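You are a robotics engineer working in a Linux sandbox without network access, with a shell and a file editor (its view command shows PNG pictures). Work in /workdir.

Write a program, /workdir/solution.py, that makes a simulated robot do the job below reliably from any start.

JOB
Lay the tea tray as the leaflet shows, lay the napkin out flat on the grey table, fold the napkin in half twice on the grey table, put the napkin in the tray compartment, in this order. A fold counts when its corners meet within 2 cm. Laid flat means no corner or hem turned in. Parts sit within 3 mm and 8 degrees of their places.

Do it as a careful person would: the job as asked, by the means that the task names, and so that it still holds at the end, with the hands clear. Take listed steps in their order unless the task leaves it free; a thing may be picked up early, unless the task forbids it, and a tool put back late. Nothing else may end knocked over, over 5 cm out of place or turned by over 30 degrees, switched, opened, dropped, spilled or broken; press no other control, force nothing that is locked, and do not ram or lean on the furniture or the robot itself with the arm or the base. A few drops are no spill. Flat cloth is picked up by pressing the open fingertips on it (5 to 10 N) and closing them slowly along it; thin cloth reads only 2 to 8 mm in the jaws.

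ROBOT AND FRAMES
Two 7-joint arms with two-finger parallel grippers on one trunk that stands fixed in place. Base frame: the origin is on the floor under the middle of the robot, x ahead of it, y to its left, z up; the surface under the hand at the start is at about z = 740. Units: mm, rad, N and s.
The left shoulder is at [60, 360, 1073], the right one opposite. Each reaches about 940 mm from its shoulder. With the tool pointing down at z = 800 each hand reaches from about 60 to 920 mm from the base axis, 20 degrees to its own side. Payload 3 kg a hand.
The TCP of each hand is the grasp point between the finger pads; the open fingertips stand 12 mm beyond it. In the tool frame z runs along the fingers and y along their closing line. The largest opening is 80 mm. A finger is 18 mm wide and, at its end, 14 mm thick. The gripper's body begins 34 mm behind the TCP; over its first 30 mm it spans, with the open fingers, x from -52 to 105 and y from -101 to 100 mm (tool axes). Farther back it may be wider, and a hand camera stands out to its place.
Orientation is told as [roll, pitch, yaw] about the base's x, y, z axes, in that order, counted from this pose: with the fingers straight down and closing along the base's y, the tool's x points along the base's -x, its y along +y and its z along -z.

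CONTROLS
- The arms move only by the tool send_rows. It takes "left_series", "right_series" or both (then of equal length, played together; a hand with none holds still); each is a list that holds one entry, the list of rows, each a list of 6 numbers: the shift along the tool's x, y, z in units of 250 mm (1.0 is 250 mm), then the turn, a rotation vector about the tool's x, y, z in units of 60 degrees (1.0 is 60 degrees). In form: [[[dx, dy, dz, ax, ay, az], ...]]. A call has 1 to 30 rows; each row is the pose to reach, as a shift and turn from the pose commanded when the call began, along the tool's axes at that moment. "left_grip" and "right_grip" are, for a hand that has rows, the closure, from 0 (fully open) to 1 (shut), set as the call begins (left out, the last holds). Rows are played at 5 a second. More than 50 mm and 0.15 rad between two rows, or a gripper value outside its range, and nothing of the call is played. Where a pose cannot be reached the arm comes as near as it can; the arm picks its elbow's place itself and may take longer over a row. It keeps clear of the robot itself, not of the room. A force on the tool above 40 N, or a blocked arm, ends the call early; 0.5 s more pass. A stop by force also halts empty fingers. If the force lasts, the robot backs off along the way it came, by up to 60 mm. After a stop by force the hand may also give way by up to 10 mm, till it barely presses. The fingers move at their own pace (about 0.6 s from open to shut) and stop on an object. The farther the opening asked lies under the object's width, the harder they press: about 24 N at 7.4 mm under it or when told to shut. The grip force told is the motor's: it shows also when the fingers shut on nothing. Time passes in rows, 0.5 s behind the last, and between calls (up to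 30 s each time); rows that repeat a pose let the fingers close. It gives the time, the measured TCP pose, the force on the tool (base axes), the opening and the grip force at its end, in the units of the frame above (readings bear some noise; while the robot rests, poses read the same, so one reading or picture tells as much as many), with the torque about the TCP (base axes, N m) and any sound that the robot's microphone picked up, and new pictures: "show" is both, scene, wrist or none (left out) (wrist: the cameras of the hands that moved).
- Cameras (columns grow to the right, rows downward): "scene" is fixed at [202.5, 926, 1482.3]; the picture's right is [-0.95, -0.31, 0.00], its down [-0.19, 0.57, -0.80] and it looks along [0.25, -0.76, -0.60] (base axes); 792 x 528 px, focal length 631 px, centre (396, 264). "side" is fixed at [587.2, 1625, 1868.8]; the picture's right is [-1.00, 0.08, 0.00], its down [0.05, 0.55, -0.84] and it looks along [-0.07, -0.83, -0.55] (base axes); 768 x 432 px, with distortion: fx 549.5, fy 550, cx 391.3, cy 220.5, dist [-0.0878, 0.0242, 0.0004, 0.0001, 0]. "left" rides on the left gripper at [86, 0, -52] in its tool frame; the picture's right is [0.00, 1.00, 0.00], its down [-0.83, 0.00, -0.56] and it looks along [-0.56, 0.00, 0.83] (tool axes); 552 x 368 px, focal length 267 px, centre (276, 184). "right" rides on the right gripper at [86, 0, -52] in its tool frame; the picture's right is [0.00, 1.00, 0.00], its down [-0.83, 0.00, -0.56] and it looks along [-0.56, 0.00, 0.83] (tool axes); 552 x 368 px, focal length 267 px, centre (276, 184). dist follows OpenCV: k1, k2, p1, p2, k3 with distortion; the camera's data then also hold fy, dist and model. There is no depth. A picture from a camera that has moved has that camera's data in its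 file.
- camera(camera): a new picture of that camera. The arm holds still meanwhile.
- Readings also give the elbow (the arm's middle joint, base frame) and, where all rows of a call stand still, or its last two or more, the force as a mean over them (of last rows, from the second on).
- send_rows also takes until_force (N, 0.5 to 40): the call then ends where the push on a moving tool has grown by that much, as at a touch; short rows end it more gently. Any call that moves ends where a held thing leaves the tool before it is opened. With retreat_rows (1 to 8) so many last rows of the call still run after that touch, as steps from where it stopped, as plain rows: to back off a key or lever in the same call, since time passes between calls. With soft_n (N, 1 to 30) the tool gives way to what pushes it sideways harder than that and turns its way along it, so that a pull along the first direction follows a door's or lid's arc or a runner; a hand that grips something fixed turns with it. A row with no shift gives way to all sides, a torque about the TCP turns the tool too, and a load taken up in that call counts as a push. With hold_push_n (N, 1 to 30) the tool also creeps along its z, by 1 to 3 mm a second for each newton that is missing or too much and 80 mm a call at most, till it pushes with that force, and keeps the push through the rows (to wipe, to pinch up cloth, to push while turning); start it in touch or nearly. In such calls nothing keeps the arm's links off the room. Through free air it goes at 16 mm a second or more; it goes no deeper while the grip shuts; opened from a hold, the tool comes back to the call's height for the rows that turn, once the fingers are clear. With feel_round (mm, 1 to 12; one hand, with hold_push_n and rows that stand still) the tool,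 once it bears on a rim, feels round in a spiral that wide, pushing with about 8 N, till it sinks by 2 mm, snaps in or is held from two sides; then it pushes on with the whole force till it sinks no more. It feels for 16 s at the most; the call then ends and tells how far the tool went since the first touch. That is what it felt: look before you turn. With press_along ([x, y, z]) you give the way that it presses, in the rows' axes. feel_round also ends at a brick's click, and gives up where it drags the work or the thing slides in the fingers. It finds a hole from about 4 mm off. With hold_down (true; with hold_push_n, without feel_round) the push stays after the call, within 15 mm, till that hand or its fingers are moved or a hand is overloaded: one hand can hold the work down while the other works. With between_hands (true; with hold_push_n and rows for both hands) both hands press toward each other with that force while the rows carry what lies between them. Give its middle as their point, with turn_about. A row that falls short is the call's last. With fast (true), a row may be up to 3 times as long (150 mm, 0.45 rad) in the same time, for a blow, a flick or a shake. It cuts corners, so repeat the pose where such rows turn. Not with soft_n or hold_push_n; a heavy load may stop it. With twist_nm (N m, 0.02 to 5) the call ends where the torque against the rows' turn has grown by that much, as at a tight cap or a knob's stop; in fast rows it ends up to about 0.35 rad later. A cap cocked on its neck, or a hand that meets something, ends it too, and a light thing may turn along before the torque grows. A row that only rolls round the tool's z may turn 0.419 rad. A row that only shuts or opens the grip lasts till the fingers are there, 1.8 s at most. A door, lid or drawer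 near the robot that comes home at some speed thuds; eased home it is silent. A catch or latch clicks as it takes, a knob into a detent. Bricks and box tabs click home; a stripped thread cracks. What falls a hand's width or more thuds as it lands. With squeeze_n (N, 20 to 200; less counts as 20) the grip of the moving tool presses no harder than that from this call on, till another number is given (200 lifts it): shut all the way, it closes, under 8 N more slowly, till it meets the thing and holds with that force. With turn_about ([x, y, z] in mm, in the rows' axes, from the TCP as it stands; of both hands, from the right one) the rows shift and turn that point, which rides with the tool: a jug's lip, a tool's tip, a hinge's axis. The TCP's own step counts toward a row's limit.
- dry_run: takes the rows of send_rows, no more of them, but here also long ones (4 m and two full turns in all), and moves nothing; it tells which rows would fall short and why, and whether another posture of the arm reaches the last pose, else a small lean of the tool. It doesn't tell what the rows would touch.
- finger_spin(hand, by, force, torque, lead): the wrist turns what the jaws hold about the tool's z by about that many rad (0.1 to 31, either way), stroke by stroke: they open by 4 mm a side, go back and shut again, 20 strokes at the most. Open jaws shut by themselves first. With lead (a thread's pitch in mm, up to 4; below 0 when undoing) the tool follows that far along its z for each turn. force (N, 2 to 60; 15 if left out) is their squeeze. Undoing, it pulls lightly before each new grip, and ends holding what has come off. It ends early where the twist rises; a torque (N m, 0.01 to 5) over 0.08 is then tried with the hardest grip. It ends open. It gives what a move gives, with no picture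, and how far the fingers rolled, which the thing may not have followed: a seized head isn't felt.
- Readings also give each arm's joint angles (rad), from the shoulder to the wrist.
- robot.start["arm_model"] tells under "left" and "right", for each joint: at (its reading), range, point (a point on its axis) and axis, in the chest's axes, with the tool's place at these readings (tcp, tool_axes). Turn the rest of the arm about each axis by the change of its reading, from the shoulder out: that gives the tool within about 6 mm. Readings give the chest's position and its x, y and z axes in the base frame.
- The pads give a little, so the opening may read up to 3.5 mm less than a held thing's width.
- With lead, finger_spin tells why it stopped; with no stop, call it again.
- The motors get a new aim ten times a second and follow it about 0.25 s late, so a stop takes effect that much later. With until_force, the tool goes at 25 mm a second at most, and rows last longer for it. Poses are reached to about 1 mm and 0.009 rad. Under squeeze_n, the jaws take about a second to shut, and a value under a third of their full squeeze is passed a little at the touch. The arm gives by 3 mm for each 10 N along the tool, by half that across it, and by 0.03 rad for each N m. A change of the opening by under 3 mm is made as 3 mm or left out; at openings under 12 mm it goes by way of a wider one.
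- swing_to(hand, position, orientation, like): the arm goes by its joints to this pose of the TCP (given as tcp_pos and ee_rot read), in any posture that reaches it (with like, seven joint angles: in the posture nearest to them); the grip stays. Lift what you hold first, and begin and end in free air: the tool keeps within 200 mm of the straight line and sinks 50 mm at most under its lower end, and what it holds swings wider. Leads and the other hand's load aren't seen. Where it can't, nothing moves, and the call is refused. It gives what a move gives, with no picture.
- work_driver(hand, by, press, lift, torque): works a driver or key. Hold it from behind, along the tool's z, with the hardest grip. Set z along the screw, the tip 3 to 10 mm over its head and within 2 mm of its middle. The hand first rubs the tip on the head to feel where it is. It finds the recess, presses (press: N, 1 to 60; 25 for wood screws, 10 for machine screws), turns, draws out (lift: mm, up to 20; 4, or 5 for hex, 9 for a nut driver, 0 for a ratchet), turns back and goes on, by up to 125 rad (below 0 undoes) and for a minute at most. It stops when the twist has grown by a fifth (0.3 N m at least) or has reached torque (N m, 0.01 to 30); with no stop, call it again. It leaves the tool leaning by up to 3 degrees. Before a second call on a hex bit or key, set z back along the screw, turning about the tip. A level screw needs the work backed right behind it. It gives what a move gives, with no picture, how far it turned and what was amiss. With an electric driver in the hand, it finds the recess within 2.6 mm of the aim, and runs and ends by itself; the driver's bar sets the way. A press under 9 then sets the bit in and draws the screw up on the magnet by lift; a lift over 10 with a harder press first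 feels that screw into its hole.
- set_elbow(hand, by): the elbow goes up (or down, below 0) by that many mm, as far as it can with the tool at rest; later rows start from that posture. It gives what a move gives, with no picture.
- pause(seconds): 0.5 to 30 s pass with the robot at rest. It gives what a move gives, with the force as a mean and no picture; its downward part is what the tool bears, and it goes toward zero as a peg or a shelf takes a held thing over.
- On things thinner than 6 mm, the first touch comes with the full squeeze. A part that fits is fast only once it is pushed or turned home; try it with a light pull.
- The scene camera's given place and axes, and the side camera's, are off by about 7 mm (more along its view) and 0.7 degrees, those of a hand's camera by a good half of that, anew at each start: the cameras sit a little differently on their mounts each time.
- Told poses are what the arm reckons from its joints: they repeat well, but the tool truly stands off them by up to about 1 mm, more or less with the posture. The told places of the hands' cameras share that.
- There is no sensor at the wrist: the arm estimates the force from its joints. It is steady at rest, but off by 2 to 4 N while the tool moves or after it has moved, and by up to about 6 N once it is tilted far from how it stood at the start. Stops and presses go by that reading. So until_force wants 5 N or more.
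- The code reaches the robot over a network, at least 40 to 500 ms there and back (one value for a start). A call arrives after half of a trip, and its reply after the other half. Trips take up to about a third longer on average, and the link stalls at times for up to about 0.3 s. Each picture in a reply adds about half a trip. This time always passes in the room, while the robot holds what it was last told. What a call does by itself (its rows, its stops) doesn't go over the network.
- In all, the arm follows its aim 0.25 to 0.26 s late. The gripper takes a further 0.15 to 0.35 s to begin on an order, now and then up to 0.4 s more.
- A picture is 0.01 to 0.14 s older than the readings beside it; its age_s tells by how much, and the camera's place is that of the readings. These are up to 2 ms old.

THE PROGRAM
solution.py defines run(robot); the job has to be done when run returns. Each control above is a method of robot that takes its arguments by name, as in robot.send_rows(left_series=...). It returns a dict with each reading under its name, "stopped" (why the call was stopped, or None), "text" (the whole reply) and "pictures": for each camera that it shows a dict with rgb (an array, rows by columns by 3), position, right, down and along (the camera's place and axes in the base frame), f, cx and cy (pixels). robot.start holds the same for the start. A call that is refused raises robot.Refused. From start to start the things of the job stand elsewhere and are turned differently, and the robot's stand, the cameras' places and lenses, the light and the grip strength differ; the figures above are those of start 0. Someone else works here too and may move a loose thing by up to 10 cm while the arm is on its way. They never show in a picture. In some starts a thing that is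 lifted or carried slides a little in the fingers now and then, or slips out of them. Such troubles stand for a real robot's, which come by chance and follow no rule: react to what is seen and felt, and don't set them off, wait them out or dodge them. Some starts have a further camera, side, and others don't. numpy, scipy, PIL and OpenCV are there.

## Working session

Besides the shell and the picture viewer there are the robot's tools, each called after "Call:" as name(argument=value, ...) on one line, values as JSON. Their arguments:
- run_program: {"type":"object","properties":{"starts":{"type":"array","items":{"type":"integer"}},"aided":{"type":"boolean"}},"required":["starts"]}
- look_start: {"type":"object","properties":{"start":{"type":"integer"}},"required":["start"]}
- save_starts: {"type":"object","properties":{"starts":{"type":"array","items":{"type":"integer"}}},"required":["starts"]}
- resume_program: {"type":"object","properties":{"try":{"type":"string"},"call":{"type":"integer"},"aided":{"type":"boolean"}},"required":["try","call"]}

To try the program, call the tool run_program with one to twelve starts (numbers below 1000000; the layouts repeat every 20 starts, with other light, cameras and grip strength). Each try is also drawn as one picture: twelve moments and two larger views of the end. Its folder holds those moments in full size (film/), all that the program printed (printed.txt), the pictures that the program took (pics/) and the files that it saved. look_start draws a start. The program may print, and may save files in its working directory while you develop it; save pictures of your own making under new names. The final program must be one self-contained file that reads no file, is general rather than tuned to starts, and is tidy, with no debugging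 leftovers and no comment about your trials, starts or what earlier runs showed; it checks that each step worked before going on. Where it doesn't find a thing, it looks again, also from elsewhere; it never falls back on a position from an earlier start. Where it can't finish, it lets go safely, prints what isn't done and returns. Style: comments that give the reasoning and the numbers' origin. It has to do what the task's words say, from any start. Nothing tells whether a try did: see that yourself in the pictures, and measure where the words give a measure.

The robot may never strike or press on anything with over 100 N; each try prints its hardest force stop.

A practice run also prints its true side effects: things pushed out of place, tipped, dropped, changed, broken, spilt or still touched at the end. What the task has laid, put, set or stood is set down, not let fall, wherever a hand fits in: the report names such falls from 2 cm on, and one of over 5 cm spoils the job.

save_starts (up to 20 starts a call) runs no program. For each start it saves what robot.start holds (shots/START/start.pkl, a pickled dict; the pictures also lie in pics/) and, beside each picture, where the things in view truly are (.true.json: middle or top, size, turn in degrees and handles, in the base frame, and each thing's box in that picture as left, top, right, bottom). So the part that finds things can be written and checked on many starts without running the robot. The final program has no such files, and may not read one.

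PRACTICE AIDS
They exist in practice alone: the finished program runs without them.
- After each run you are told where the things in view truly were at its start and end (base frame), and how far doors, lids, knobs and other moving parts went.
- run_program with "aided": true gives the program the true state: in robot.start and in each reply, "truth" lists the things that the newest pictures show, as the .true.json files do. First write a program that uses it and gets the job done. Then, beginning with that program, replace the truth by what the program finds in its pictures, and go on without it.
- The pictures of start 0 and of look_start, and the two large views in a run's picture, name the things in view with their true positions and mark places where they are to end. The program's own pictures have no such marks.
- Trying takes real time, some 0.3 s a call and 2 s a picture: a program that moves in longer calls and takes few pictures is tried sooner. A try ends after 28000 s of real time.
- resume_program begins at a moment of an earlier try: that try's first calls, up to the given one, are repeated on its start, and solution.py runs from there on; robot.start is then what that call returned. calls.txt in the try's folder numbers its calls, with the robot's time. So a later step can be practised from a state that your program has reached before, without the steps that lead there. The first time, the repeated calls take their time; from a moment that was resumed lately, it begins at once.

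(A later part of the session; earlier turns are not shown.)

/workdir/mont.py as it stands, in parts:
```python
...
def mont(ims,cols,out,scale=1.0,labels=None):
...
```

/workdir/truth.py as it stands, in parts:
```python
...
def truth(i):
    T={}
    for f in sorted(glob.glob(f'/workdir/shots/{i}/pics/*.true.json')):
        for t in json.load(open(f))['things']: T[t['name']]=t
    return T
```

Call:
run_program(starts=[0,1,2,3,4,5,7,11,12,13,14,16], aided=true)

```text
start 0: the program ran to its end; ended at 40 s after 33 calls; force stops 0; side effects: none; picture: runs/016_start0/film.png
truly, at the start (base frame, mm): tea tray middle [492.0, -179.0, 752.0], turned -89.0 degrees; clay teapot middle [611.0, 401.0, 779.0], turned -172.0 degrees; tea infuser middle [497.0, 479.0, 773.0], turned -85.0 degrees; teapot lid middle [504.0, 396.0, 763.0], turned -85.0 degrees; cup saucer middle [372.0, 362.0, 754.0], turned -96.0 degrees; tea cup middle [591.0, 510.0, 769.0], turned 15.0 degrees; napkin middle [588.0, 83.0, 757.0], its own corners [[500.0, 80.0, 741.0], [551.0, 176.0, 741.0], [639.0, 157.0, 741.0], [620.0, -52.0, 741.0]], 27% lying open; grey table top [635.0, 58.0, 740.0], turned 90.0 degrees; tray compartment top [437.0, -179.0, 748.0], turned -89.0 degrees; leaflet middle [835.0, 147.0, 873.0], turned -86.0 degrees; white parts board middle [515.0, 439.0, 744.0], turned -85.0 degrees
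truly, at the end (base frame, mm): tea tray middle [492.0, -179.0, 752.0], turned -89.0 degrees; clay teapot middle [611.0, 401.0, 779.0], turned -172.0 degrees; tea infuser middle [497.0, 479.0, 773.0], turned -85.0 degrees; teapot lid middle [504.0, 396.0, 763.0], turned -85.0 degrees; cup saucer middle [372.0, 362.0, 754.0], turned -96.0 degrees; tea cup middle [591.0, 510.0, 769.0], turned 15.0 degrees; napkin middle [588.0, 83.0, 757.0], its own corners [[500.0, 80.0, 741.0], [551.0, 176.0, 741.0], [639.0, 157.0, 741.0], [620.0, -52.0, 741.0]], 27% lying open; grey table top [635.0, 58.0, 740.0], turned 90.0 degrees; tray compartment top [437.0, -179.0, 748.0], turned -89.0 degrees; white parts board middle [515.0, 439.0, 744.0], turned -85.0 degrees; leaflet middle [835.0, 147.0, 873.0], turned -86.0 degrees

start 1: the program ran to its end; ended at 42 s after 33 calls; force stops 0; side effects: none; picture: runs/016_start1/film.png
truly, at the start (base frame, mm): tea tray middle [511.0, -281.0, 752.0], turned -25.0 degrees; clay teapot middle [584.0, 367.0, 779.0], turned -108.0 degrees; tea infuser middle [455.0, 380.0, 773.0], turned 112.0 degrees; teapot lid middle [477.0, 290.0, 763.0], turned -89.0 degrees; cup saucer middle [345.0, 311.0, 754.0], turned 179.0 degrees; tea cup middle [371.0, 412.0, 769.0], turned 14.0 degrees; napkin middle [556.0, -19.0, 758.0], its own corners [[464.0, -42.0, 741.0], [479.0, 62.0, 741.0], [580.0, 59.0, 741.0], [571.0, -129.0, 762.0]], 27% lying open; grey table top [635.0, -42.0, 740.0], turned 90.0 degrees; tray compartment top [488.0, -330.0, 748.0], turned -25.0 degrees; white parts board middle [491.0, 333.0, 744.0], turned -89.0 degrees
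truly, at the end (base frame, mm): tea tray middle [511.0, -281.0, 752.0], turned -25.0 degrees; clay teapot middle [584.0, 367.0, 779.0], turned -108.0 degrees; tea infuser middle [455.0, 380.0, 773.0], turned 112.0 degrees; teapot lid middle [477.0, 290.0, 763.0], turned -89.0 degrees; cup saucer middle [345.0, 311.0, 754.0], turned 179.0 degrees; tea cup middle [371.0, 412.0, 769.0], turned 14.0 degrees; napkin middle [556.0, -19.0, 758.0], its own corners [[464.0, -42.0, 741.0], [479.0, 62.0, 741.0], [580.0, 59.0, 741.0], [571.0, -129.0, 762.0]], 27% lying open; grey table top [635.0, -42.0, 740.0], turned 90.0 degrees; tray compartment top [488.0, -330.0, 748.0], turned -25.0 degrees; white parts board middle [491.0, 333.0, 744.0], turned -89.0 degrees; leaflet middle [825.0, 5.0, 873.0], turned -96.0 degrees

start 2: the program ran to its end; ended at 41 s after 33 calls; force stops 0; side effects: none; picture: runs/016_start2/film.png
truly, at the start (base frame, mm): tea tray middle [515.0, -254.0, 752.0], turned 79.0 degrees; clay teapot middle [615.0, 443.0, 779.0], turned 145.0 degrees; tea infuser middle [436.0, 505.0, 773.0], turned -90.0 degrees; teapot lid middle [485.0, 409.0, 763.0], turned -137.0 degrees; cup saucer middle [383.0, 351.0, 756.0], turned -161.0 degrees; tea cup middle [361.0, 426.0, 769.0], turned -144.0 degrees; napkin middle [503.0, 99.0, 762.0], its own corners [[417.0, 90.0, 741.0], [461.0, 169.0, 741.0], [540.0, 165.0, 741.0], [539.0, -22.0, 741.0]], 25% lying open; grey table top [635.0, 58.0, 740.0], turned 90.0 degrees; tray compartment top [569.0, -265.0, 748.0], turned 79.0 degrees; leaflet middle [841.0, 131.0, 873.0], turned -86.0 degrees; white parts board middle [483.0, 425.0, 744.0], turned -76.0 degrees
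truly, at the end (base frame, mm): tea tray middle [515.0, -254.0, 752.0], turned 79.0 degrees; clay teapot middle [615.0, 443.0, 779.0], turned 145.0 degrees; tea infuser middle [436.0, 505.0, 773.0], turned -90.0 degrees; teapot lid middle [485.0, 409.0, 763.0], turned -137.0 degrees; cup saucer middle [383.0, 351.0, 756.0], turned -161.0 degrees; tea cup middle [361.0, 426.0, 769.0], turned -144.0 degrees; napkin middle [503.0, 99.0, 762.0], its own corners [[417.0, 90.0, 741.0], [461.0, 169.0, 741.0], [540.0, 165.0, 741.0], [539.0, -22.0, 741.0]], 25% lying open; grey table top [635.0, 58.0, 740.0], turned 90.0 degrees; tray compartment top [569.0, -265.0, 748.0], turned 79.0 degrees; white parts board middle [483.0, 425.0, 744.0], turned -76.0 degrees; leaflet middle [841.0, 131.0, 873.0], turned -86.0 degrees

start 3: the program ran to its end; ended at 37 s after 33 calls; force stops 0; side effects: none; picture: runs/016_start3/film.png
truly, at the start (base frame, mm): tea tray middle [483.0, -212.0, 752.0], turned -173.0 degrees; clay teapot middle [591.0, 406.0, 779.0], turned -15.0 degrees; tea infuser middle [464.0, 343.0, 773.0], turned 162.0 degrees; teapot lid middle [561.0, 522.0, 761.0], turned -18.0 degrees; cup saucer middle [360.0, 383.0, 756.0], turned 175.0 degrees; tea cup middle [359.0, 509.0, 769.0], turned 139.0 degrees; napkin middle [467.0, 115.0, 760.0], its own corners [[383.0, 98.0, 741.0], [424.0, 194.0, 741.0], [499.0, 193.0, 741.0], [505.0, 2.0, 741.0]], 25% lying open; grey table top [585.0, 58.0, 740.0], turned 90.0 degrees; tray compartment top [476.0, -158.0, 748.0], turned -173.0 degrees; leaflet middle [790.0, 18.0, 873.0], turned -89.0 degrees
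truly, at the end (base frame, mm): tea tray middle [483.0, -212.0, 752.0], turned -173.0 degrees; clay teapot middle [591.0, 406.0, 779.0], turned -15.0 degrees; tea infuser middle [464.0, 343.0, 773.0], turned 162.0 degrees; teapot lid middle [561.0, 522.0, 761.0], turned -18.0 degrees; cup saucer middle [360.0, 383.0, 756.0], turned 175.0 degrees; tea cup middle [359.0, 509.0, 769.0], turned 139.0 degrees; napkin middle [467.0, 115.0, 760.0], its own corners [[383.0, 98.0, 741.0], [424.0, 194.0, 741.0], [499.0, 193.0, 741.0], [505.0, 2.0, 741.0]], 25% lying open; grey table top [585.0, 58.0, 740.0], turned 90.0 degrees; tray compartment top [476.0, -158.0, 748.0], turned -173.0 degrees; white parts board middle [473.0, 427.0, 744.0], turned -93.0 degrees; leaflet middle [790.0, 18.0, 873.0], turned -89.0 degrees

start 4: the program ran to its end; ended at 47 s after 33 calls; force stops 0; side effects: none; picture: runs/016_start4/film.png
truly, at the start (base frame, mm): tea tray middle [487.0, -267.0, 752.0], turned -155.0 degrees; clay teapot middle [574.0, 445.0, 779.0], turned -70.0 degrees; tea infuser middle [434.0, 510.0, 773.0], turned -89.0 degrees; teapot lid middle [435.0, 426.0, 763.0], turned -89.0 degrees; cup saucer middle [319.0, 388.0, 756.0], turned 29.0 degrees; tea cup middle [351.0, 514.0, 769.0], turned -89.0 degrees; napkin middle [508.0, 66.0, 761.0], its own corners [[414.0, 42.0, 741.0], [453.0, 141.0, 741.0], [524.0, 125.0, 743.0], [541.0, -47.0, 741.0]], 28% lying open; grey table top [585.0, 58.0, 740.0], turned 90.0 degrees; tray compartment top [464.0, -217.0, 748.0], turned -155.0 degrees; leaflet middle [809.0, 93.0, 873.0], turned -90.0 degrees
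truly, at the end (base frame, mm): tea tray middle [487.0, -267.0, 752.0], turned -155.0 degrees; clay teapot middle [574.0, 445.0, 779.0], turned -70.0 degrees; tea infuser middle [434.0, 510.0, 773.0], turned -89.0 degrees; teapot lid middle [435.0, 426.0, 763.0], turned -89.0 degrees; cup saucer middle [319.0, 388.0, 756.0], turned 29.0 degrees; tea cup middle [351.0, 514.0, 769.0], turned -89.0 degrees; napkin middle [508.0, 66.0, 761.0], its own corners [[414.0, 42.0, 741.0], [453.0, 141.0, 741.0], [524.0, 125.0, 743.0], [541.0, -47.0, 741.0]], 28% lying open; grey table top [585.0, 58.0, 740.0], turned 90.0 degrees; tray compartment top [464.0, -217.0, 748.0], turned -155.0 degrees; white parts board middle [449.0, 469.0, 744.0], turned -89.0 degrees; leaflet middle [809.0, 93.0, 873.0], turned -90.0 degrees

start 5: the program ran to its end; ended at 46 s after 33 calls; force stops 0; side effects: none; picture: runs/016_start5/film.png
truly, at the start (base frame, mm): tea tray middle [496.0, -260.0, 752.0], turned 162.0 degrees; clay teapot middle [588.0, 400.0, 779.0], turned 129.0 degrees; tea infuser middle [579.0, 284.0, 773.0], turned 11.0 degrees; teapot lid middle [445.0, 289.0, 763.0], turned -94.0 degrees; cup saucer middle [316.0, 293.0, 755.0], turned 77.0 degrees; tea cup middle [375.0, 416.0, 769.0], turned -124.0 degrees; napkin middle [473.0, 58.0, 758.0], its own corners [[386.0, 35.0, 741.0], [428.0, 132.0, 741.0], [512.0, 125.0, 741.0], [511.0, -63.0, 741.0]], 25% lying open; grey table top [585.0, 8.0, 740.0], turned 90.0 degrees; tray compartment top [513.0, -208.0, 748.0], turned 162.0 degrees; white parts board middle [463.0, 329.0, 744.0], turned -94.0 degrees; leaflet middle [795.0, -62.0, 873.0], turned -86.0 degrees
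truly, at the end (base frame, mm): tea tray middle [496.0, -260.0, 752.0], turned 162.0 degrees; clay teapot middle [588.0, 400.0, 779.0], turned 129.0 degrees; tea infuser middle [579.0, 284.0, 773.0], turned 11.0 degrees; teapot lid middle [445.0, 289.0, 763.0], turned -94.0 degrees; cup saucer middle [316.0, 293.0, 755.0], turned 77.0 degrees; tea cup middle [375.0, 416.0, 769.0], turned -124.0 degrees; napkin middle [473.0, 58.0, 758.0], its own corners [[386.0, 35.0, 741.0], [428.0, 132.0, 741.0], [512.0, 125.0, 741.0], [511.0, -63.0, 741.0]], 25% lying open; grey table top [585.0, 8.0, 740.0], turned 90.0 degrees; tray compartment top [513.0, -208.0, 748.0], turned 162.0 degrees; white parts board middle [463.0, 329.0, 744.0], turned -94.0 degrees; leaflet middle [795.0, -62.0, 873.0], turned -86.0 degrees

start 7: the program ran to its end; ended at 48 s after 33 calls; force stops 0; side effects: none; picture: runs/016_start7/film.png
truly, at the start (base frame, mm): tea tray middle [424.0, -111.0, 752.0], turned 0.0 degrees; clay teapot middle [548.0, 509.0, 779.0], turned 75.0 degrees; tea infuser middle [470.0, 407.0, 773.0], turned 103.0 degrees; teapot lid middle [398.0, 429.0, 763.0], turned -111.0 degrees; cup saucer middle [320.0, 457.0, 756.0], turned -111.0 degrees; tea cup middle [324.0, 557.0, 769.0], turned -177.0 degrees; napkin middle [521.0, 92.0, 763.0], its own corners [[422.0, 74.0, 741.0], [471.0, 165.0, 741.0], [546.0, 147.0, 742.0], [569.0, -15.0, 745.0]], 24% lying open; grey table top [585.0, 108.0, 740.0], turned 90.0 degrees; tray compartment top [424.0, -166.0, 748.0], turned 0.0 degrees; leaflet middle [743.0, 182.0, 873.0], turned -86.0 degrees; white parts board middle [427.0, 463.0, 744.0], turned -111.0 degrees
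truly, at the end (base frame, mm): tea tray middle [424.0, -111.0, 752.0], turned 0.0 degrees; clay teapot middle [548.0, 509.0, 779.0], turned 75.0 degrees; tea infuser middle [470.0, 407.0, 773.0], turned 103.0 degrees; teapot lid middle [398.0, 429.0, 763.0], turned -111.0 degrees; cup saucer middle [320.0, 457.0, 756.0], turned -111.0 degrees; tea cup middle [324.0, 557.0, 769.0], turned -177.0 degrees; napkin middle [521.0, 92.0, 763.0], its own corners [[422.0, 74.0, 741.0], [471.0, 165.0, 741.0], [546.0, 147.0, 742.0], [569.0, -15.0, 745.0]], 24% lying open; grey table top [585.0, 108.0, 740.0], turned 90.0 degrees; tray compartment top [424.0, -166.0, 748.0], turned 0.0 degrees; white parts board middle [427.0, 463.0, 744.0], turned -111.0 degrees; leaflet middle [743.0, 182.0, 873.0], turned -86.0 degrees

start 11: the program ran to its end; ended at 51 s after 33 calls; force stops 0; side effects: none; picture: runs/016_start11/film.png
truly, at the start (base frame, mm): tea tray middle [508.0, -182.0, 752.0], turned 118.0 degrees; clay teapot middle [625.0, 333.0, 777.0], turned 77.0 degrees; tea infuser middle [584.0, 501.0, 773.0], turned -174.0 degrees; teapot lid middle [458.0, 317.0, 761.0], turned -103.0 degrees; cup saucer middle [378.0, 374.0, 756.0], turned -90.0 degrees; tea cup middle [367.0, 500.0, 769.0], turned -32.0 degrees; napkin middle [575.0, 106.0, 763.0], its own corners [[494.0, 90.0, 741.0], [553.0, 168.0, 742.0], [643.0, 160.0, 741.0], [620.0, -22.0, 741.0]], 25% lying open; grey table top [635.0, 58.0, 740.0], turned 90.0 degrees; tray compartment top [557.0, -156.0, 748.0], turned 118.0 degrees; leaflet middle [844.0, -5.0, 873.0], turned -87.0 degrees; white parts board middle [477.0, 417.0, 744.0], turned -90.0 degrees
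truly, at the end (base frame, mm): tea tray middle [508.0, -182.0, 752.0], turned 118.0 degrees; clay teapot middle [625.0, 333.0, 777.0], turned 77.0 degrees; tea infuser middle [584.0, 501.0, 773.0], turned -174.0 degrees; teapot lid middle [458.0, 317.0, 761.0], turned -103.0 degrees; cup saucer middle [378.0, 374.0, 756.0], turned -90.0 degrees; tea cup middle [367.0, 500.0, 769.0], turned -32.0 degrees; napkin middle [575.0, 106.0, 763.0], its own corners [[494.0, 90.0, 741.0], [553.0, 168.0, 742.0], [643.0, 160.0, 741.0], [620.0, -22.0, 741.0]], 25% lying open; grey table top [635.0, 58.0, 740.0], turned 90.0 degrees; tray compartment top [557.0, -156.0, 748.0], turned 118.0 degrees; white parts board middle [477.0, 417.0, 744.0], turned -90.0 degrees; leaflet middle [844.0, -5.0, 873.0], turned -87.0 degrees

start 12: the program ran to its end; ended at 40 s after 33 calls; force stops 0; side effects: none; picture: runs/016_start12/film.png
truly, at the start (base frame, mm): tea tray middle [502.0, -114.0, 752.0], turned -54.0 degrees; clay teapot middle [607.0, 414.0, 779.0], turned 92.0 degrees; tea infuser middle [565.0, 594.0, 764.0], turned -18.0 degrees; teapot lid middle [502.0, 471.0, 763.0], turned 125.0 degrees; cup saucer middle [410.0, 405.0, 756.0], turned 7.0 degrees; tea cup middle [451.0, 585.0, 763.0], turned -4.0 degrees; napkin middle [521.0, 111.0, 762.0], its own corners [[441.0, 86.0, 741.0], [476.0, 185.0, 741.0], [568.0, 174.0, 746.0], [552.0, 5.0, 757.0]], 23% lying open; grey table top [635.0, 108.0, 740.0], turned 90.0 degrees; tray compartment top [457.0, -147.0, 748.0], turned -54.0 degrees; white parts board middle [511.0, 468.0, 744.0], turned -90.0 degrees; leaflet middle [837.0, 39.0, 873.0], turned -85.0 degrees
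truly, at the end (base frame, mm): tea tray middle [502.0, -114.0, 752.0], turned -54.0 degrees; clay teapot middle [607.0, 414.0, 779.0], turned 92.0 degrees; tea infuser middle [565.0, 594.0, 764.0], turned -18.0 degrees; teapot lid middle [502.0, 471.0, 763.0], turned 125.0 degrees; cup saucer middle [410.0, 405.0, 756.0], turned 7.0 degrees; tea cup middle [451.0, 585.0, 763.0], turned -4.0 degrees; napkin middle [521.0, 111.0, 762.0], its own corners [[441.0, 86.0, 741.0], [476.0, 185.0, 741.0], [568.0, 174.0, 746.0], [552.0, 5.0, 757.0]], 23% lying open; grey table top [635.0, 108.0, 740.0], turned 90.0 degrees; tray compartment top [457.0, -147.0, 748.0], turned -54.0 degrees; white parts board middle [511.0, 468.0, 744.0], turned -90.0 degrees; leaflet middle [837.0, 39.0, 873.0], turned -85.0 degrees

start 13: the program ran to its end; ended at 46 s after 33 calls; force stops 0; side effects: none; picture: runs/016_start13/film.png
truly, at the start (base frame, mm): tea tray middle [512.0, -479.0, 752.0], turned 5.0 degrees; clay teapot middle [593.0, 273.0, 776.0], turned 35.0 degrees; tea infuser middle [342.0, 188.0, 773.0], turned 162.0 degrees; teapot lid middle [436.0, 341.0, 761.0], turned -153.0 degrees; cup saucer middle [319.0, 268.0, 756.0], turned -97.0 degrees; tea cup middle [321.0, 371.0, 763.0], turned -172.0 degrees; napkin middle [526.0, -53.0, 757.0], its own corners [[439.0, -66.0, 741.0], [486.0, 32.0, 741.0], [578.0, 22.0, 747.0], [536.0, -169.0, 741.0]], 26% lying open; grey table top [585.0, -92.0, 740.0], turned 90.0 degrees; tray compartment top [516.0, -534.0, 748.0], turned 5.0 degrees; leaflet middle [770.0, -33.0, 873.0], turned -93.0 degrees; white parts board middle [435.0, 242.0, 744.0], turned -95.0 degrees
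truly, at the end (base frame, mm): tea tray middle [512.0, -479.0, 752.0], turned 5.0 degrees; clay teapot middle [593.0, 273.0, 776.0], turned 35.0 degrees; tea infuser middle [342.0, 188.0, 773.0], turned 162.0 degrees; teapot lid middle [436.0, 341.0, 761.0], turned -153.0 degrees; cup saucer middle [319.0, 268.0, 756.0], turned -97.0 degrees; tea cup middle [321.0, 371.0, 763.0], turned -172.0 degrees; napkin middle [526.0, -53.0, 757.0], its own corners [[439.0, -66.0, 741.0], [486.0, 32.0, 741.0], [578.0, 22.0, 747.0], [536.0, -169.0, 741.0]], 26% lying open; grey table top [585.0, -92.0, 740.0], turned 90.0 degrees; tray compartment top [516.0, -534.0, 748.0], turned 5.0 degrees; white parts board middle [435.0, 242.0, 744.0], turned -95.0 degrees; leaflet middle [770.0, -33.0, 873.0], turned -93.0 degrees

start 14: the program ran to its end; ended at 38 s after 33 calls; force stops 0; side effects: none; picture: runs/016_start14/film.png
truly, at the start (base frame, mm): tea tray middle [461.0, -254.0, 752.0], turned -140.0 degrees; clay teapot middle [557.0, 378.0, 776.0], turned 45.0 degrees; tea infuser middle [435.0, 451.0, 773.0], turned -4.0 degrees; teapot lid middle [304.0, 462.0, 763.0], turned -14.0 degrees; cup saucer middle [357.0, 383.0, 756.0], turned 85.0 degrees; tea cup middle [306.0, 591.0, 762.0], turned 98.0 degrees; napkin middle [465.0, 148.0, 761.0], its own corners [[376.0, 139.0, 741.0], [393.0, 242.0, 741.0], [484.0, 214.0, 741.0], [492.0, 15.0, 741.0]], 28% lying open; grey table top [585.0, 108.0, 740.0], turned 90.0 degrees; tray compartment top [426.0, -212.0, 748.0], turned -140.0 degrees; leaflet middle [822.0, 89.0, 873.0], turned -90.0 degrees; white parts board middle [437.0, 476.0, 744.0], turned -86.0 degrees
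truly, at the end (base frame, mm): tea tray middle [461.0, -254.0, 752.0], turned -140.0 degrees; clay teapot middle [557.0, 378.0, 776.0], turned 45.0 degrees; tea infuser middle [435.0, 451.0, 773.0], turned -4.0 degrees; teapot lid middle [304.0, 462.0, 763.0], turned -14.0 degrees; cup saucer middle [357.0, 383.0, 756.0], turned 85.0 degrees; tea cup middle [306.0, 591.0, 762.0], turned 98.0 degrees; napkin middle [465.0, 148.0, 761.0], its own corners [[376.0, 139.0, 741.0], [393.0, 242.0, 741.0], [484.0, 214.0, 741.0], [492.0, 15.0, 741.0]], 28% lying open; grey table top [585.0, 108.0, 740.0], turned 90.0 degrees; tray compartment top [426.0, -212.0, 748.0], turned -140.0 degrees; white parts board middle [437.0, 476.0, 744.0], turned -86.0 degrees; leaflet middle [822.0, 89.0, 873.0], turned -90.0 degrees

start 16: the program ran to its end; ended at 39 s after 33 calls; force stops 0; side effects: none; picture: runs/016_start16/film.png
truly, at the start (base frame, mm): tea tray middle [548.0, -278.0, 752.0], turned -83.0 degrees; clay teapot middle [599.0, 439.0, 779.0], turned -78.0 degrees; tea infuser middle [478.0, 567.0, 764.0], turned -96.0 degrees; teapot lid middle [487.0, 422.0, 763.0], turned 174.0 degrees; cup saucer middle [339.0, 409.0, 753.0], turned -19.0 degrees; tea cup middle [400.0, 524.0, 769.0], turned 75.0 degrees; napkin middle [521.0, 157.0, 758.0], its own corners [[442.0, 133.0, 741.0], [479.0, 235.0, 741.0], [588.0, 213.0, 741.0], [569.0, 46.0, 741.0]], 23% lying open; grey table top [635.0, 108.0, 740.0], turned 90.0 degrees; tray compartment top [494.0, -285.0, 748.0], turned -83.0 degrees; leaflet middle [762.0, 125.0, 873.0], turned -90.0 degrees; white parts board middle [496.0, 441.0, 744.0], turned -97.0 degrees; pizza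 box left back ear middle [684.0, 217.0, 1521.0], turned to 0.0 degrees (shut 90.0, open 0.0)
truly, at the end (base frame, mm): tea tray middle [548.0, -278.0, 752.0], turned -83.0 degrees; clay teapot middle [599.0, 439.0, 779.0], turned -78.0 degrees; tea infuser middle [478.0, 567.0, 764.0], turned -96.0 degrees; teapot lid middle [487.0, 422.0, 763.0], turned 174.0 degrees; cup saucer middle [339.0, 409.0, 753.0], turned -19.0 degrees; tea cup middle [400.0, 524.0, 769.0], turned 75.0 degrees; napkin middle [521.0, 157.0, 758.0], its own corners [[442.0, 133.0, 741.0], [479.0, 235.0, 741.0], [588.0, 213.0, 741.0], [569.0, 46.0, 741.0]], 23% lying open; grey table top [635.0, 108.0, 740.0], turned 90.0 degrees; tray compartment top [494.0, -285.0, 748.0], turned -83.0 degrees; white parts board middle [496.0, 441.0, 744.0], turned -97.0 degrees; leaflet middle [762.0, 125.0, 873.0], turned -90.0 degrees
truly, parts that move: pizza box left back ear turns from 90 (shut) to 0 (open) degrees: 0 at the start, 0 to 0 on the way, 0 at the end
```

```bash
cd /workdir; ls -l --time-style=full-iso runs/016*/log.pkl | awk '{print $7,$9}'; cat > cam.py <<'E'
import numpy as np,pickle,glob
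def proj(p,X):
    d=np.asarray(X,float)-p['position']; z=d@p['along']
    return np.stack([d@p['right']/z*p['f']+p['cx'],d@p['down']/z*p['f']+p['cy']],-1)
def load(run):
    L=pickle.load(open(glob.glob(f'/workdir/runs/{run}')[0]+'/log.pkl','rb'))
    return [(n,*list(r['pictures'].items())[0],r) for n,r in L]
E
python3 -c "
from cam import *;from mont import *;from truth import *
S=[0,1,2,3,4,5,7,11,12,13,14,16];ims=[]
for s in S:
    for n,c,p,r in load(f'016_start{s}'):
        if n=='nap':
            im=cv2.resize(p['rgb'],None,fx=1.5,fy=1.5,interpolation=cv2.INTER_CUBIC)
            for k,u in enumerate(proj(p,truth(s)['napkin']['own_corners'])): cv2.circle(im,tuple((u*1.5).astype(int).tolist()),4,[(255,0,0),(0,255,0),(0,0,255),(255,0,255)][k],1)
            ims.append(np.ascontiguousarray(im[::-1,::-1][70:500,170:660]))
mont(ims,4,'v/a.jpg',1,S)"
```

```text
02:12:40.059599156 runs/016_start0/log.pkl
02:12:42.219599059 runs/016_start1/log.pkl
02:13:45.127596234 runs/016_start11/log.pkl
02:12:49.895598714 runs/016_start12/log.pkl
02:13:41.151596412 runs/016_start13/log.pkl
02:13:32.347596807 runs/016_start14/log.pkl
02:12:40.479599137 runs/016_start16/log.pkl
02:13:30.591596886 runs/016_start2/log.pkl
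02:13:32.059596820 runs/016_start3/log.pkl
02:12:48.831598762 runs/016_start4/log.pkl
02:13:32.815596786 runs/016_start5/log.pkl
02:12:49.331598739 runs/016_start7/log.pkl
```

View /workdir/v/a.jpg

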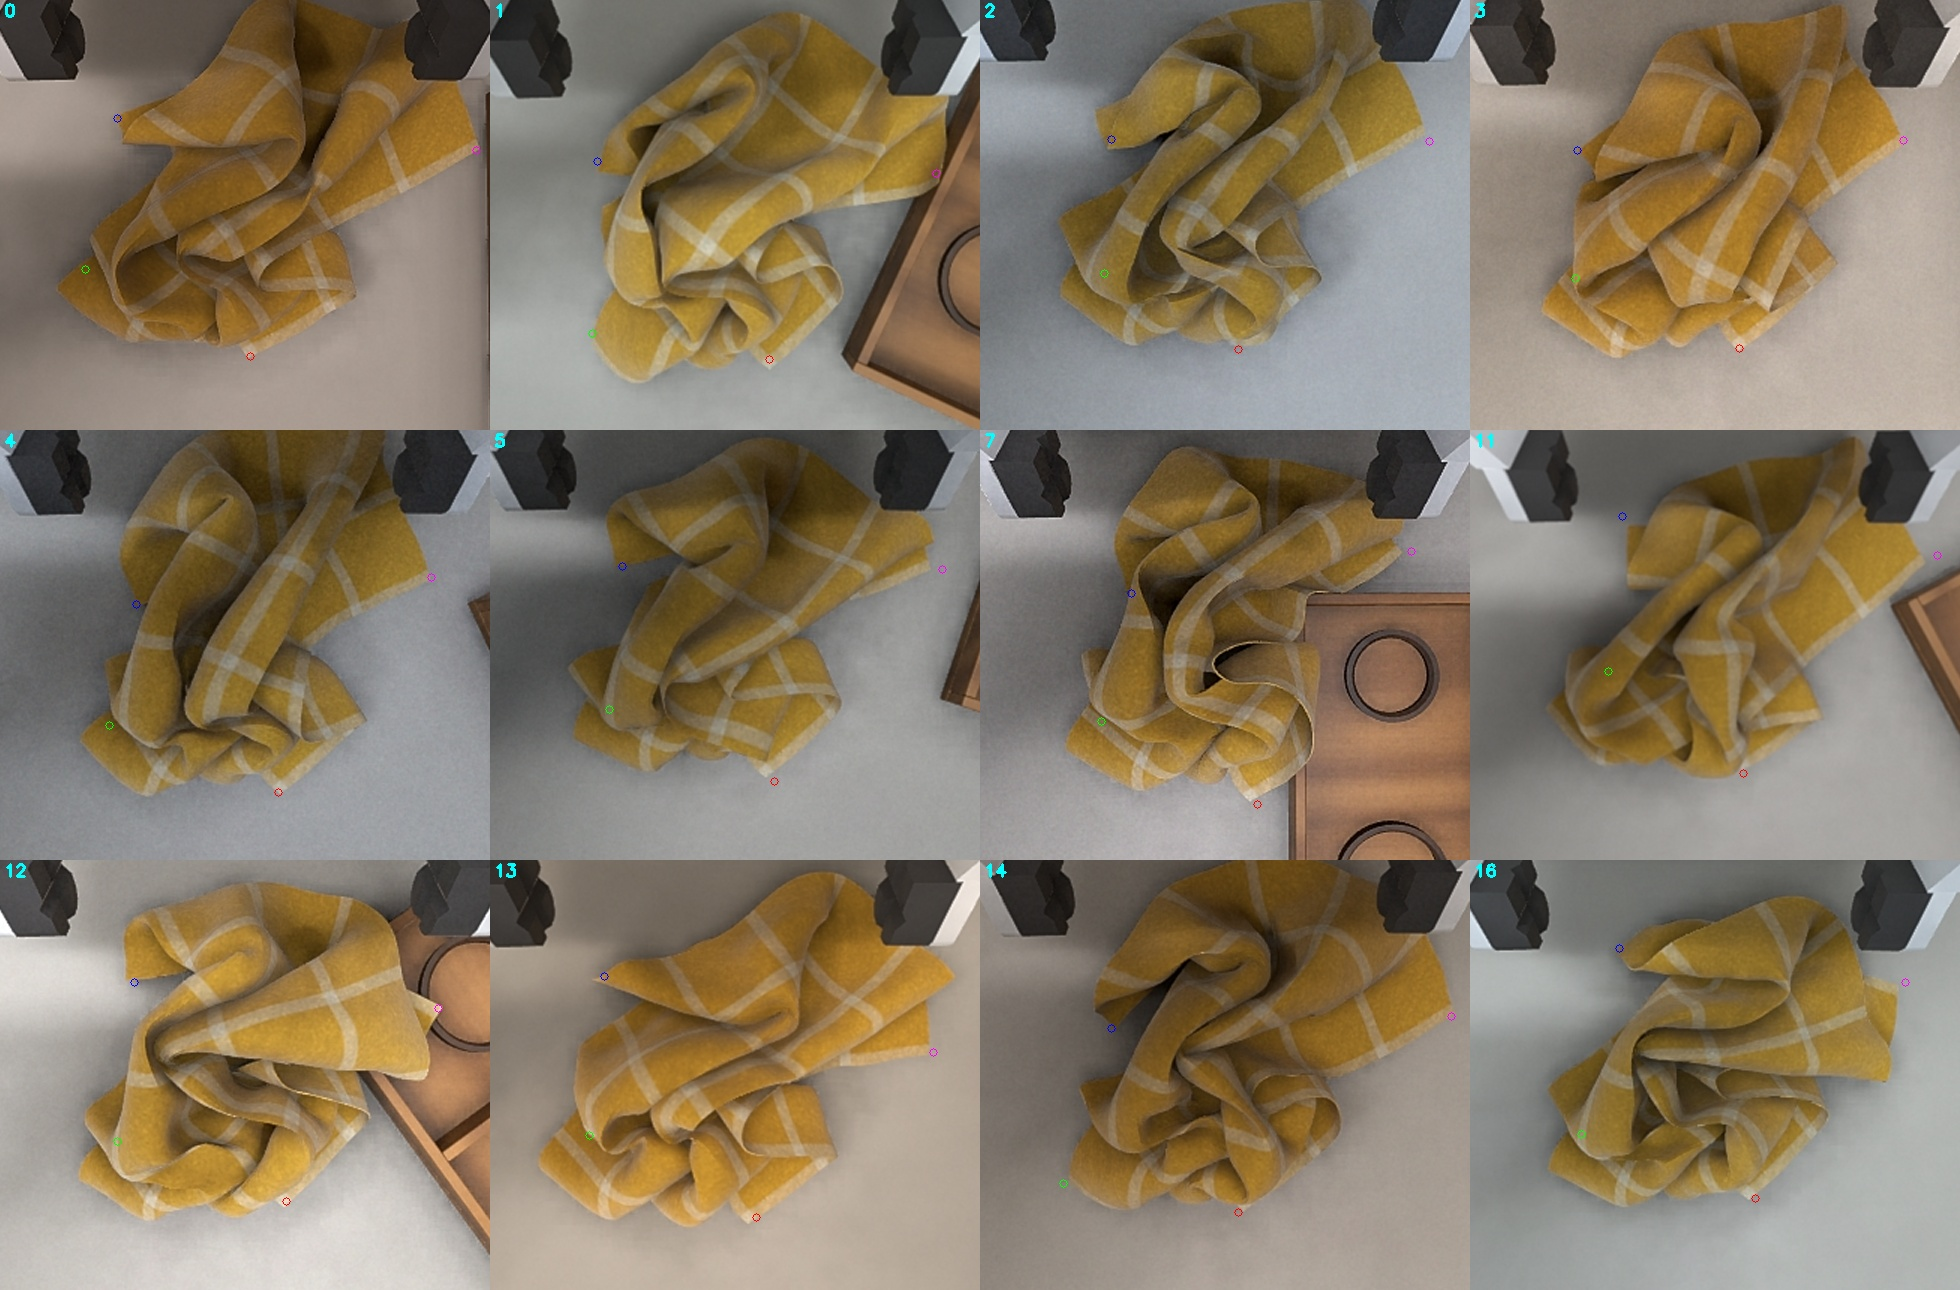

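```bash
cd /workdir && ls && cat src/x1.py && cat cam.py truth.py mont.py show.py
```

```text
cam.py
mont.py
multi.py
pics
runs
shots
show.py
solution.py
src
start0
truth.py
v
import numpy as np, cv2, time, pickle, os
from scipy.spatial.transform import Rotation as Rot
np.set_printoptions(suppress=True,precision=1,linewidth=200)
R0=np.diag([-1.,1,-1])
A=lambda *a: np.array(a,float)
def rot(r,p,y): return Rot.from_euler('xyz',[r,p,y]).as_matrix()@R0
def rv(v): return Rot.from_rotvec(v).as_matrix()
class B:
    def __init__(s,robot):
        s.r=robot; s.last=robot.start; s.log=[]; s.tr=robot.start.get('truth')
        if 'left_tcp_pos' not in s.last: s.last=robot.pause(seconds=0.5)
    def pose(s,h): return np.array(s.last[h+'_tcp_pos'],float), rot(*s.last[h+'_ee_rot'])
    def play(s,paths,grip={},**kw):
        a={}
        for h,path in paths.items():
            p0,Ra=s.pose(h)
            a[h+'_series']=[[list(np.r_[Ra.T@(p-p0)/250,Rot.from_matrix(Ra.T@R).as_rotvec()/(np.pi/3)]) for p,R in path]]
            if h in grip: a[h+'_grip']=1-grip[h]/80
        t=time.time()
        s.last=s.r.send_rows(**a,**kw)
        for h in paths:
            q,Q=s.pose(h);p,R=paths[h][-1]
            print(h[0],q,'err',q-p,round(Rot.from_matrix(Q@R.T).magnitude(),3),'w',s.last[h+'_width'],'F',s.last[h+'_force'],s.last['stopped'],s.last['clock'],round(time.time()-t,1))
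    def go(s,goals,step=45,grip={},**kw):
        n=1;D={}
        for h,(p,R) in goals.items():
            p0,Ra=s.pose(h)
            if R is None:R=Ra
            d=np.array(p)-p0; w=Rot.from_matrix(R@Ra.T).as_rotvec();D[h]=p0,Ra,d,w
            n=max(n,int(max(np.linalg.norm(d)/step,np.linalg.norm(w)/0.14))+1)
        s.play({h:[(p0+d*k/n,rv(w*k/n)@Ra) for k in range(1,n+1)] for h,(p0,Ra,d,w) in D.items()},grip,**kw)
    def hold(s,hs,n,grip={},**kw): s.play({h:[s.pose(h)]*n for h in hs},grip,**kw)
    def look(s,c,name=''):
        r=s.r.camera(camera=c); r['state']={k:v for k,v in s.last.items() if k not in('pictures','truth')}; s.log.append((name,r)); s.tr=r.get('truth'); return r
    def nap(s):
        for t in s.tr:
            if t['name']=='napkin':
                c=np.array(t['own_corners']);print('NAP',c.tolist(),t['lies_open'],t['top_z'],np.linalg.norm(c-np.roll(c,-1,0),axis=1),{k:v for k,v in t.items() if k not in('name','centre','corners','own_corners','lies_open','top_z')});return c
    def aim(s,h,target,dist,yaw,tilt):
        R=rot(0,np.arctan2(.5614,.8275)-tilt,yaw)
        al=R@np.array([-.5614,0,.8275]); c=np.array(target)-al*dist
        s.go({h:(c-R@np.array([86,0,-52]),R)})
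    def save(s): pickle.dump(s.log,open('log.pkl','wb'))
    def pinch(s,h,xy,R,w=30,push=7,z=755):
        s.go({h:(A(*xy,830),R)},grip={h:w})
        s.go({h:(A(*xy,z+4),R)})
        s.hold([h],5,hold_push_n=push); s.look(h,'pressed')
        s.hold([h],9,grip={h:0},hold_push_n=push); s.look(h,'shut')
L,Rr='left','right'
def run(robot):
    b=B(robot)
    try: main(b)
    finally: b.save()
_out=open('out.txt','w')
def print(*a):
    _out.write(' '.join(str(x) for x in a)+'\n'); _out.flush()
def pinch2(b,G,w,push=7):
    b.go({h:(A(*p[:2],830),R) for h,(p,R) in G.items()},grip={h:w for h in G})
    b.go({h:(A(*p[:2],758),R) for h,(p,R) in G.items()})
    b.hold(list(G),4,hold_push_n=push)
    for h in G: b.look(h,'pressed')
    b.hold(list(G),2,grip={h:0 for h in G},hold_push_n=push)
    for h in G: b.look(h,f'shut {b.last[h+"_width"]}')
def unit(v): return v/np.linalg.norm(v)
D=np.pi/180
def pinch2(b,G,w,push=8,look=True):
    b.go({h:(A(*p[:2],800),R) for h,(p,R) in G.items()},grip={h:w for h in G})
    b.go({h:(A(*p[:2],757),R) for h,(p,R) in G.items()})
    for h in G:
        for k in range(3):
            b.hold([h],4,hold_push_n=push)
            if b.last[h+'_force'][2]>push-1.5: break
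        if look: b.look(h,'pressed')
    b.hold(list(G),2,grip={h:0 for h in G},hold_push_n=push)
    for h in G: b.look(h,f'shut {b.last[h+"_width"]}')
    return all(b.last[h+'_width']>0.5 for h in G)
def shift(b,d,step=30,hs=(L,Rr)): b.go({h:(b.pose(h)[0]+A(*d),None) for h in hs},step=step)
def survey(b,m):
    shift(b,(0,0,40))
    p=b.pose(L)[0];q=b.pose(Rr)[0]
    b.go({L:(A(max(p[0],400),p[1]+60,900),None),Rr:(A(min(max(q[0],400),560),q[1]-80,930),None)})
    b.go({Rr:(A(450,-300,980),rot(0,0,0.5))})
    b.aim(L,[*m,740],360,0,0)
    b.look(L);return b.nap()
import numpy as np,pickle,glob
def proj(p,X):
    d=np.asarray(X,float)-p['position']; z=d@p['along']
    return np.stack([d@p['right']/z*p['f']+p['cx'],d@p['down']/z*p['f']+p['cy']],-1)
def load(run):
    L=pickle.load(open(glob.glob(f'/workdir/runs/{run}')[0]+'/log.pkl','rb'))
    return [(n,*list(r['pictures'].items())[0],r) for n,r in L]
import json,glob
def truth(i):
    T={}
    for f in sorted(glob.glob(f'/workdir/shots/{i}/pics/*.true.json')):
        for t in json.load(open(f))['things']: T[t['name']]=t
    return T
import cv2,numpy as np
def mont(ims,cols,out,scale=1.0,labels=None):
    ims=[cv2.resize(i,None,fx=scale,fy=scale,interpolation=cv2.INTER_AREA if scale<1 else cv2.INTER_CUBIC) for i in ims]
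    h=max(i.shape[0] for i in ims);w=max(i.shape[1] for i in ims)
    rows=(len(ims)+cols-1)//cols
    M=np.zeros((rows*h,cols*w,3),np.uint8)
    for k,i in enumerate(ims):
        if i.ndim==2:i=np.dstack([i]*3)
        i=i.copy()
        if labels is not None: cv2.putText(i,str(labels[k]),(4,16),0,0.55,(0,255,255),2)
        M[k//cols*h:k//cols*h+i.shape[0],k%cols*w:k%cols*w+i.shape[1]]=i
    cv2.imwrite(out,M[:,:,::-1])
import sys,pickle,glob
from mont import *
d=sorted(glob.glob('/workdir/runs/'+sys.argv[1]+'*'))[-1]
L=pickle.load(open(d+'/log.pkl','rb'))
sel=eval('list(range(len(L)))['+sys.argv[2]+']') if len(sys.argv)>2 and ':' in sys.argv[2] else (eval('['+sys.argv[2]+']') if len(sys.argv)>2 else range(len(L)))
ims=[];lab=[]
for k in sel:
    n,r=L[k];c,p=list(r['pictures'].items())[0];im=p['rgb']
    if c in('left','right'):im=im[::-1,::-1]
    else: im=cv2.resize(im,(552,368),interpolation=cv2.INTER_AREA)
    ims.append(np.ascontiguousarray(im));lab.append(f'{k} {c} {n}')
mont(ims,int(sys.argv[3]) if len(sys.argv)>3 else 3,'v/a.jpg',float(sys.argv[4]) if len(sys.argv)>4 else 1,lab)
```

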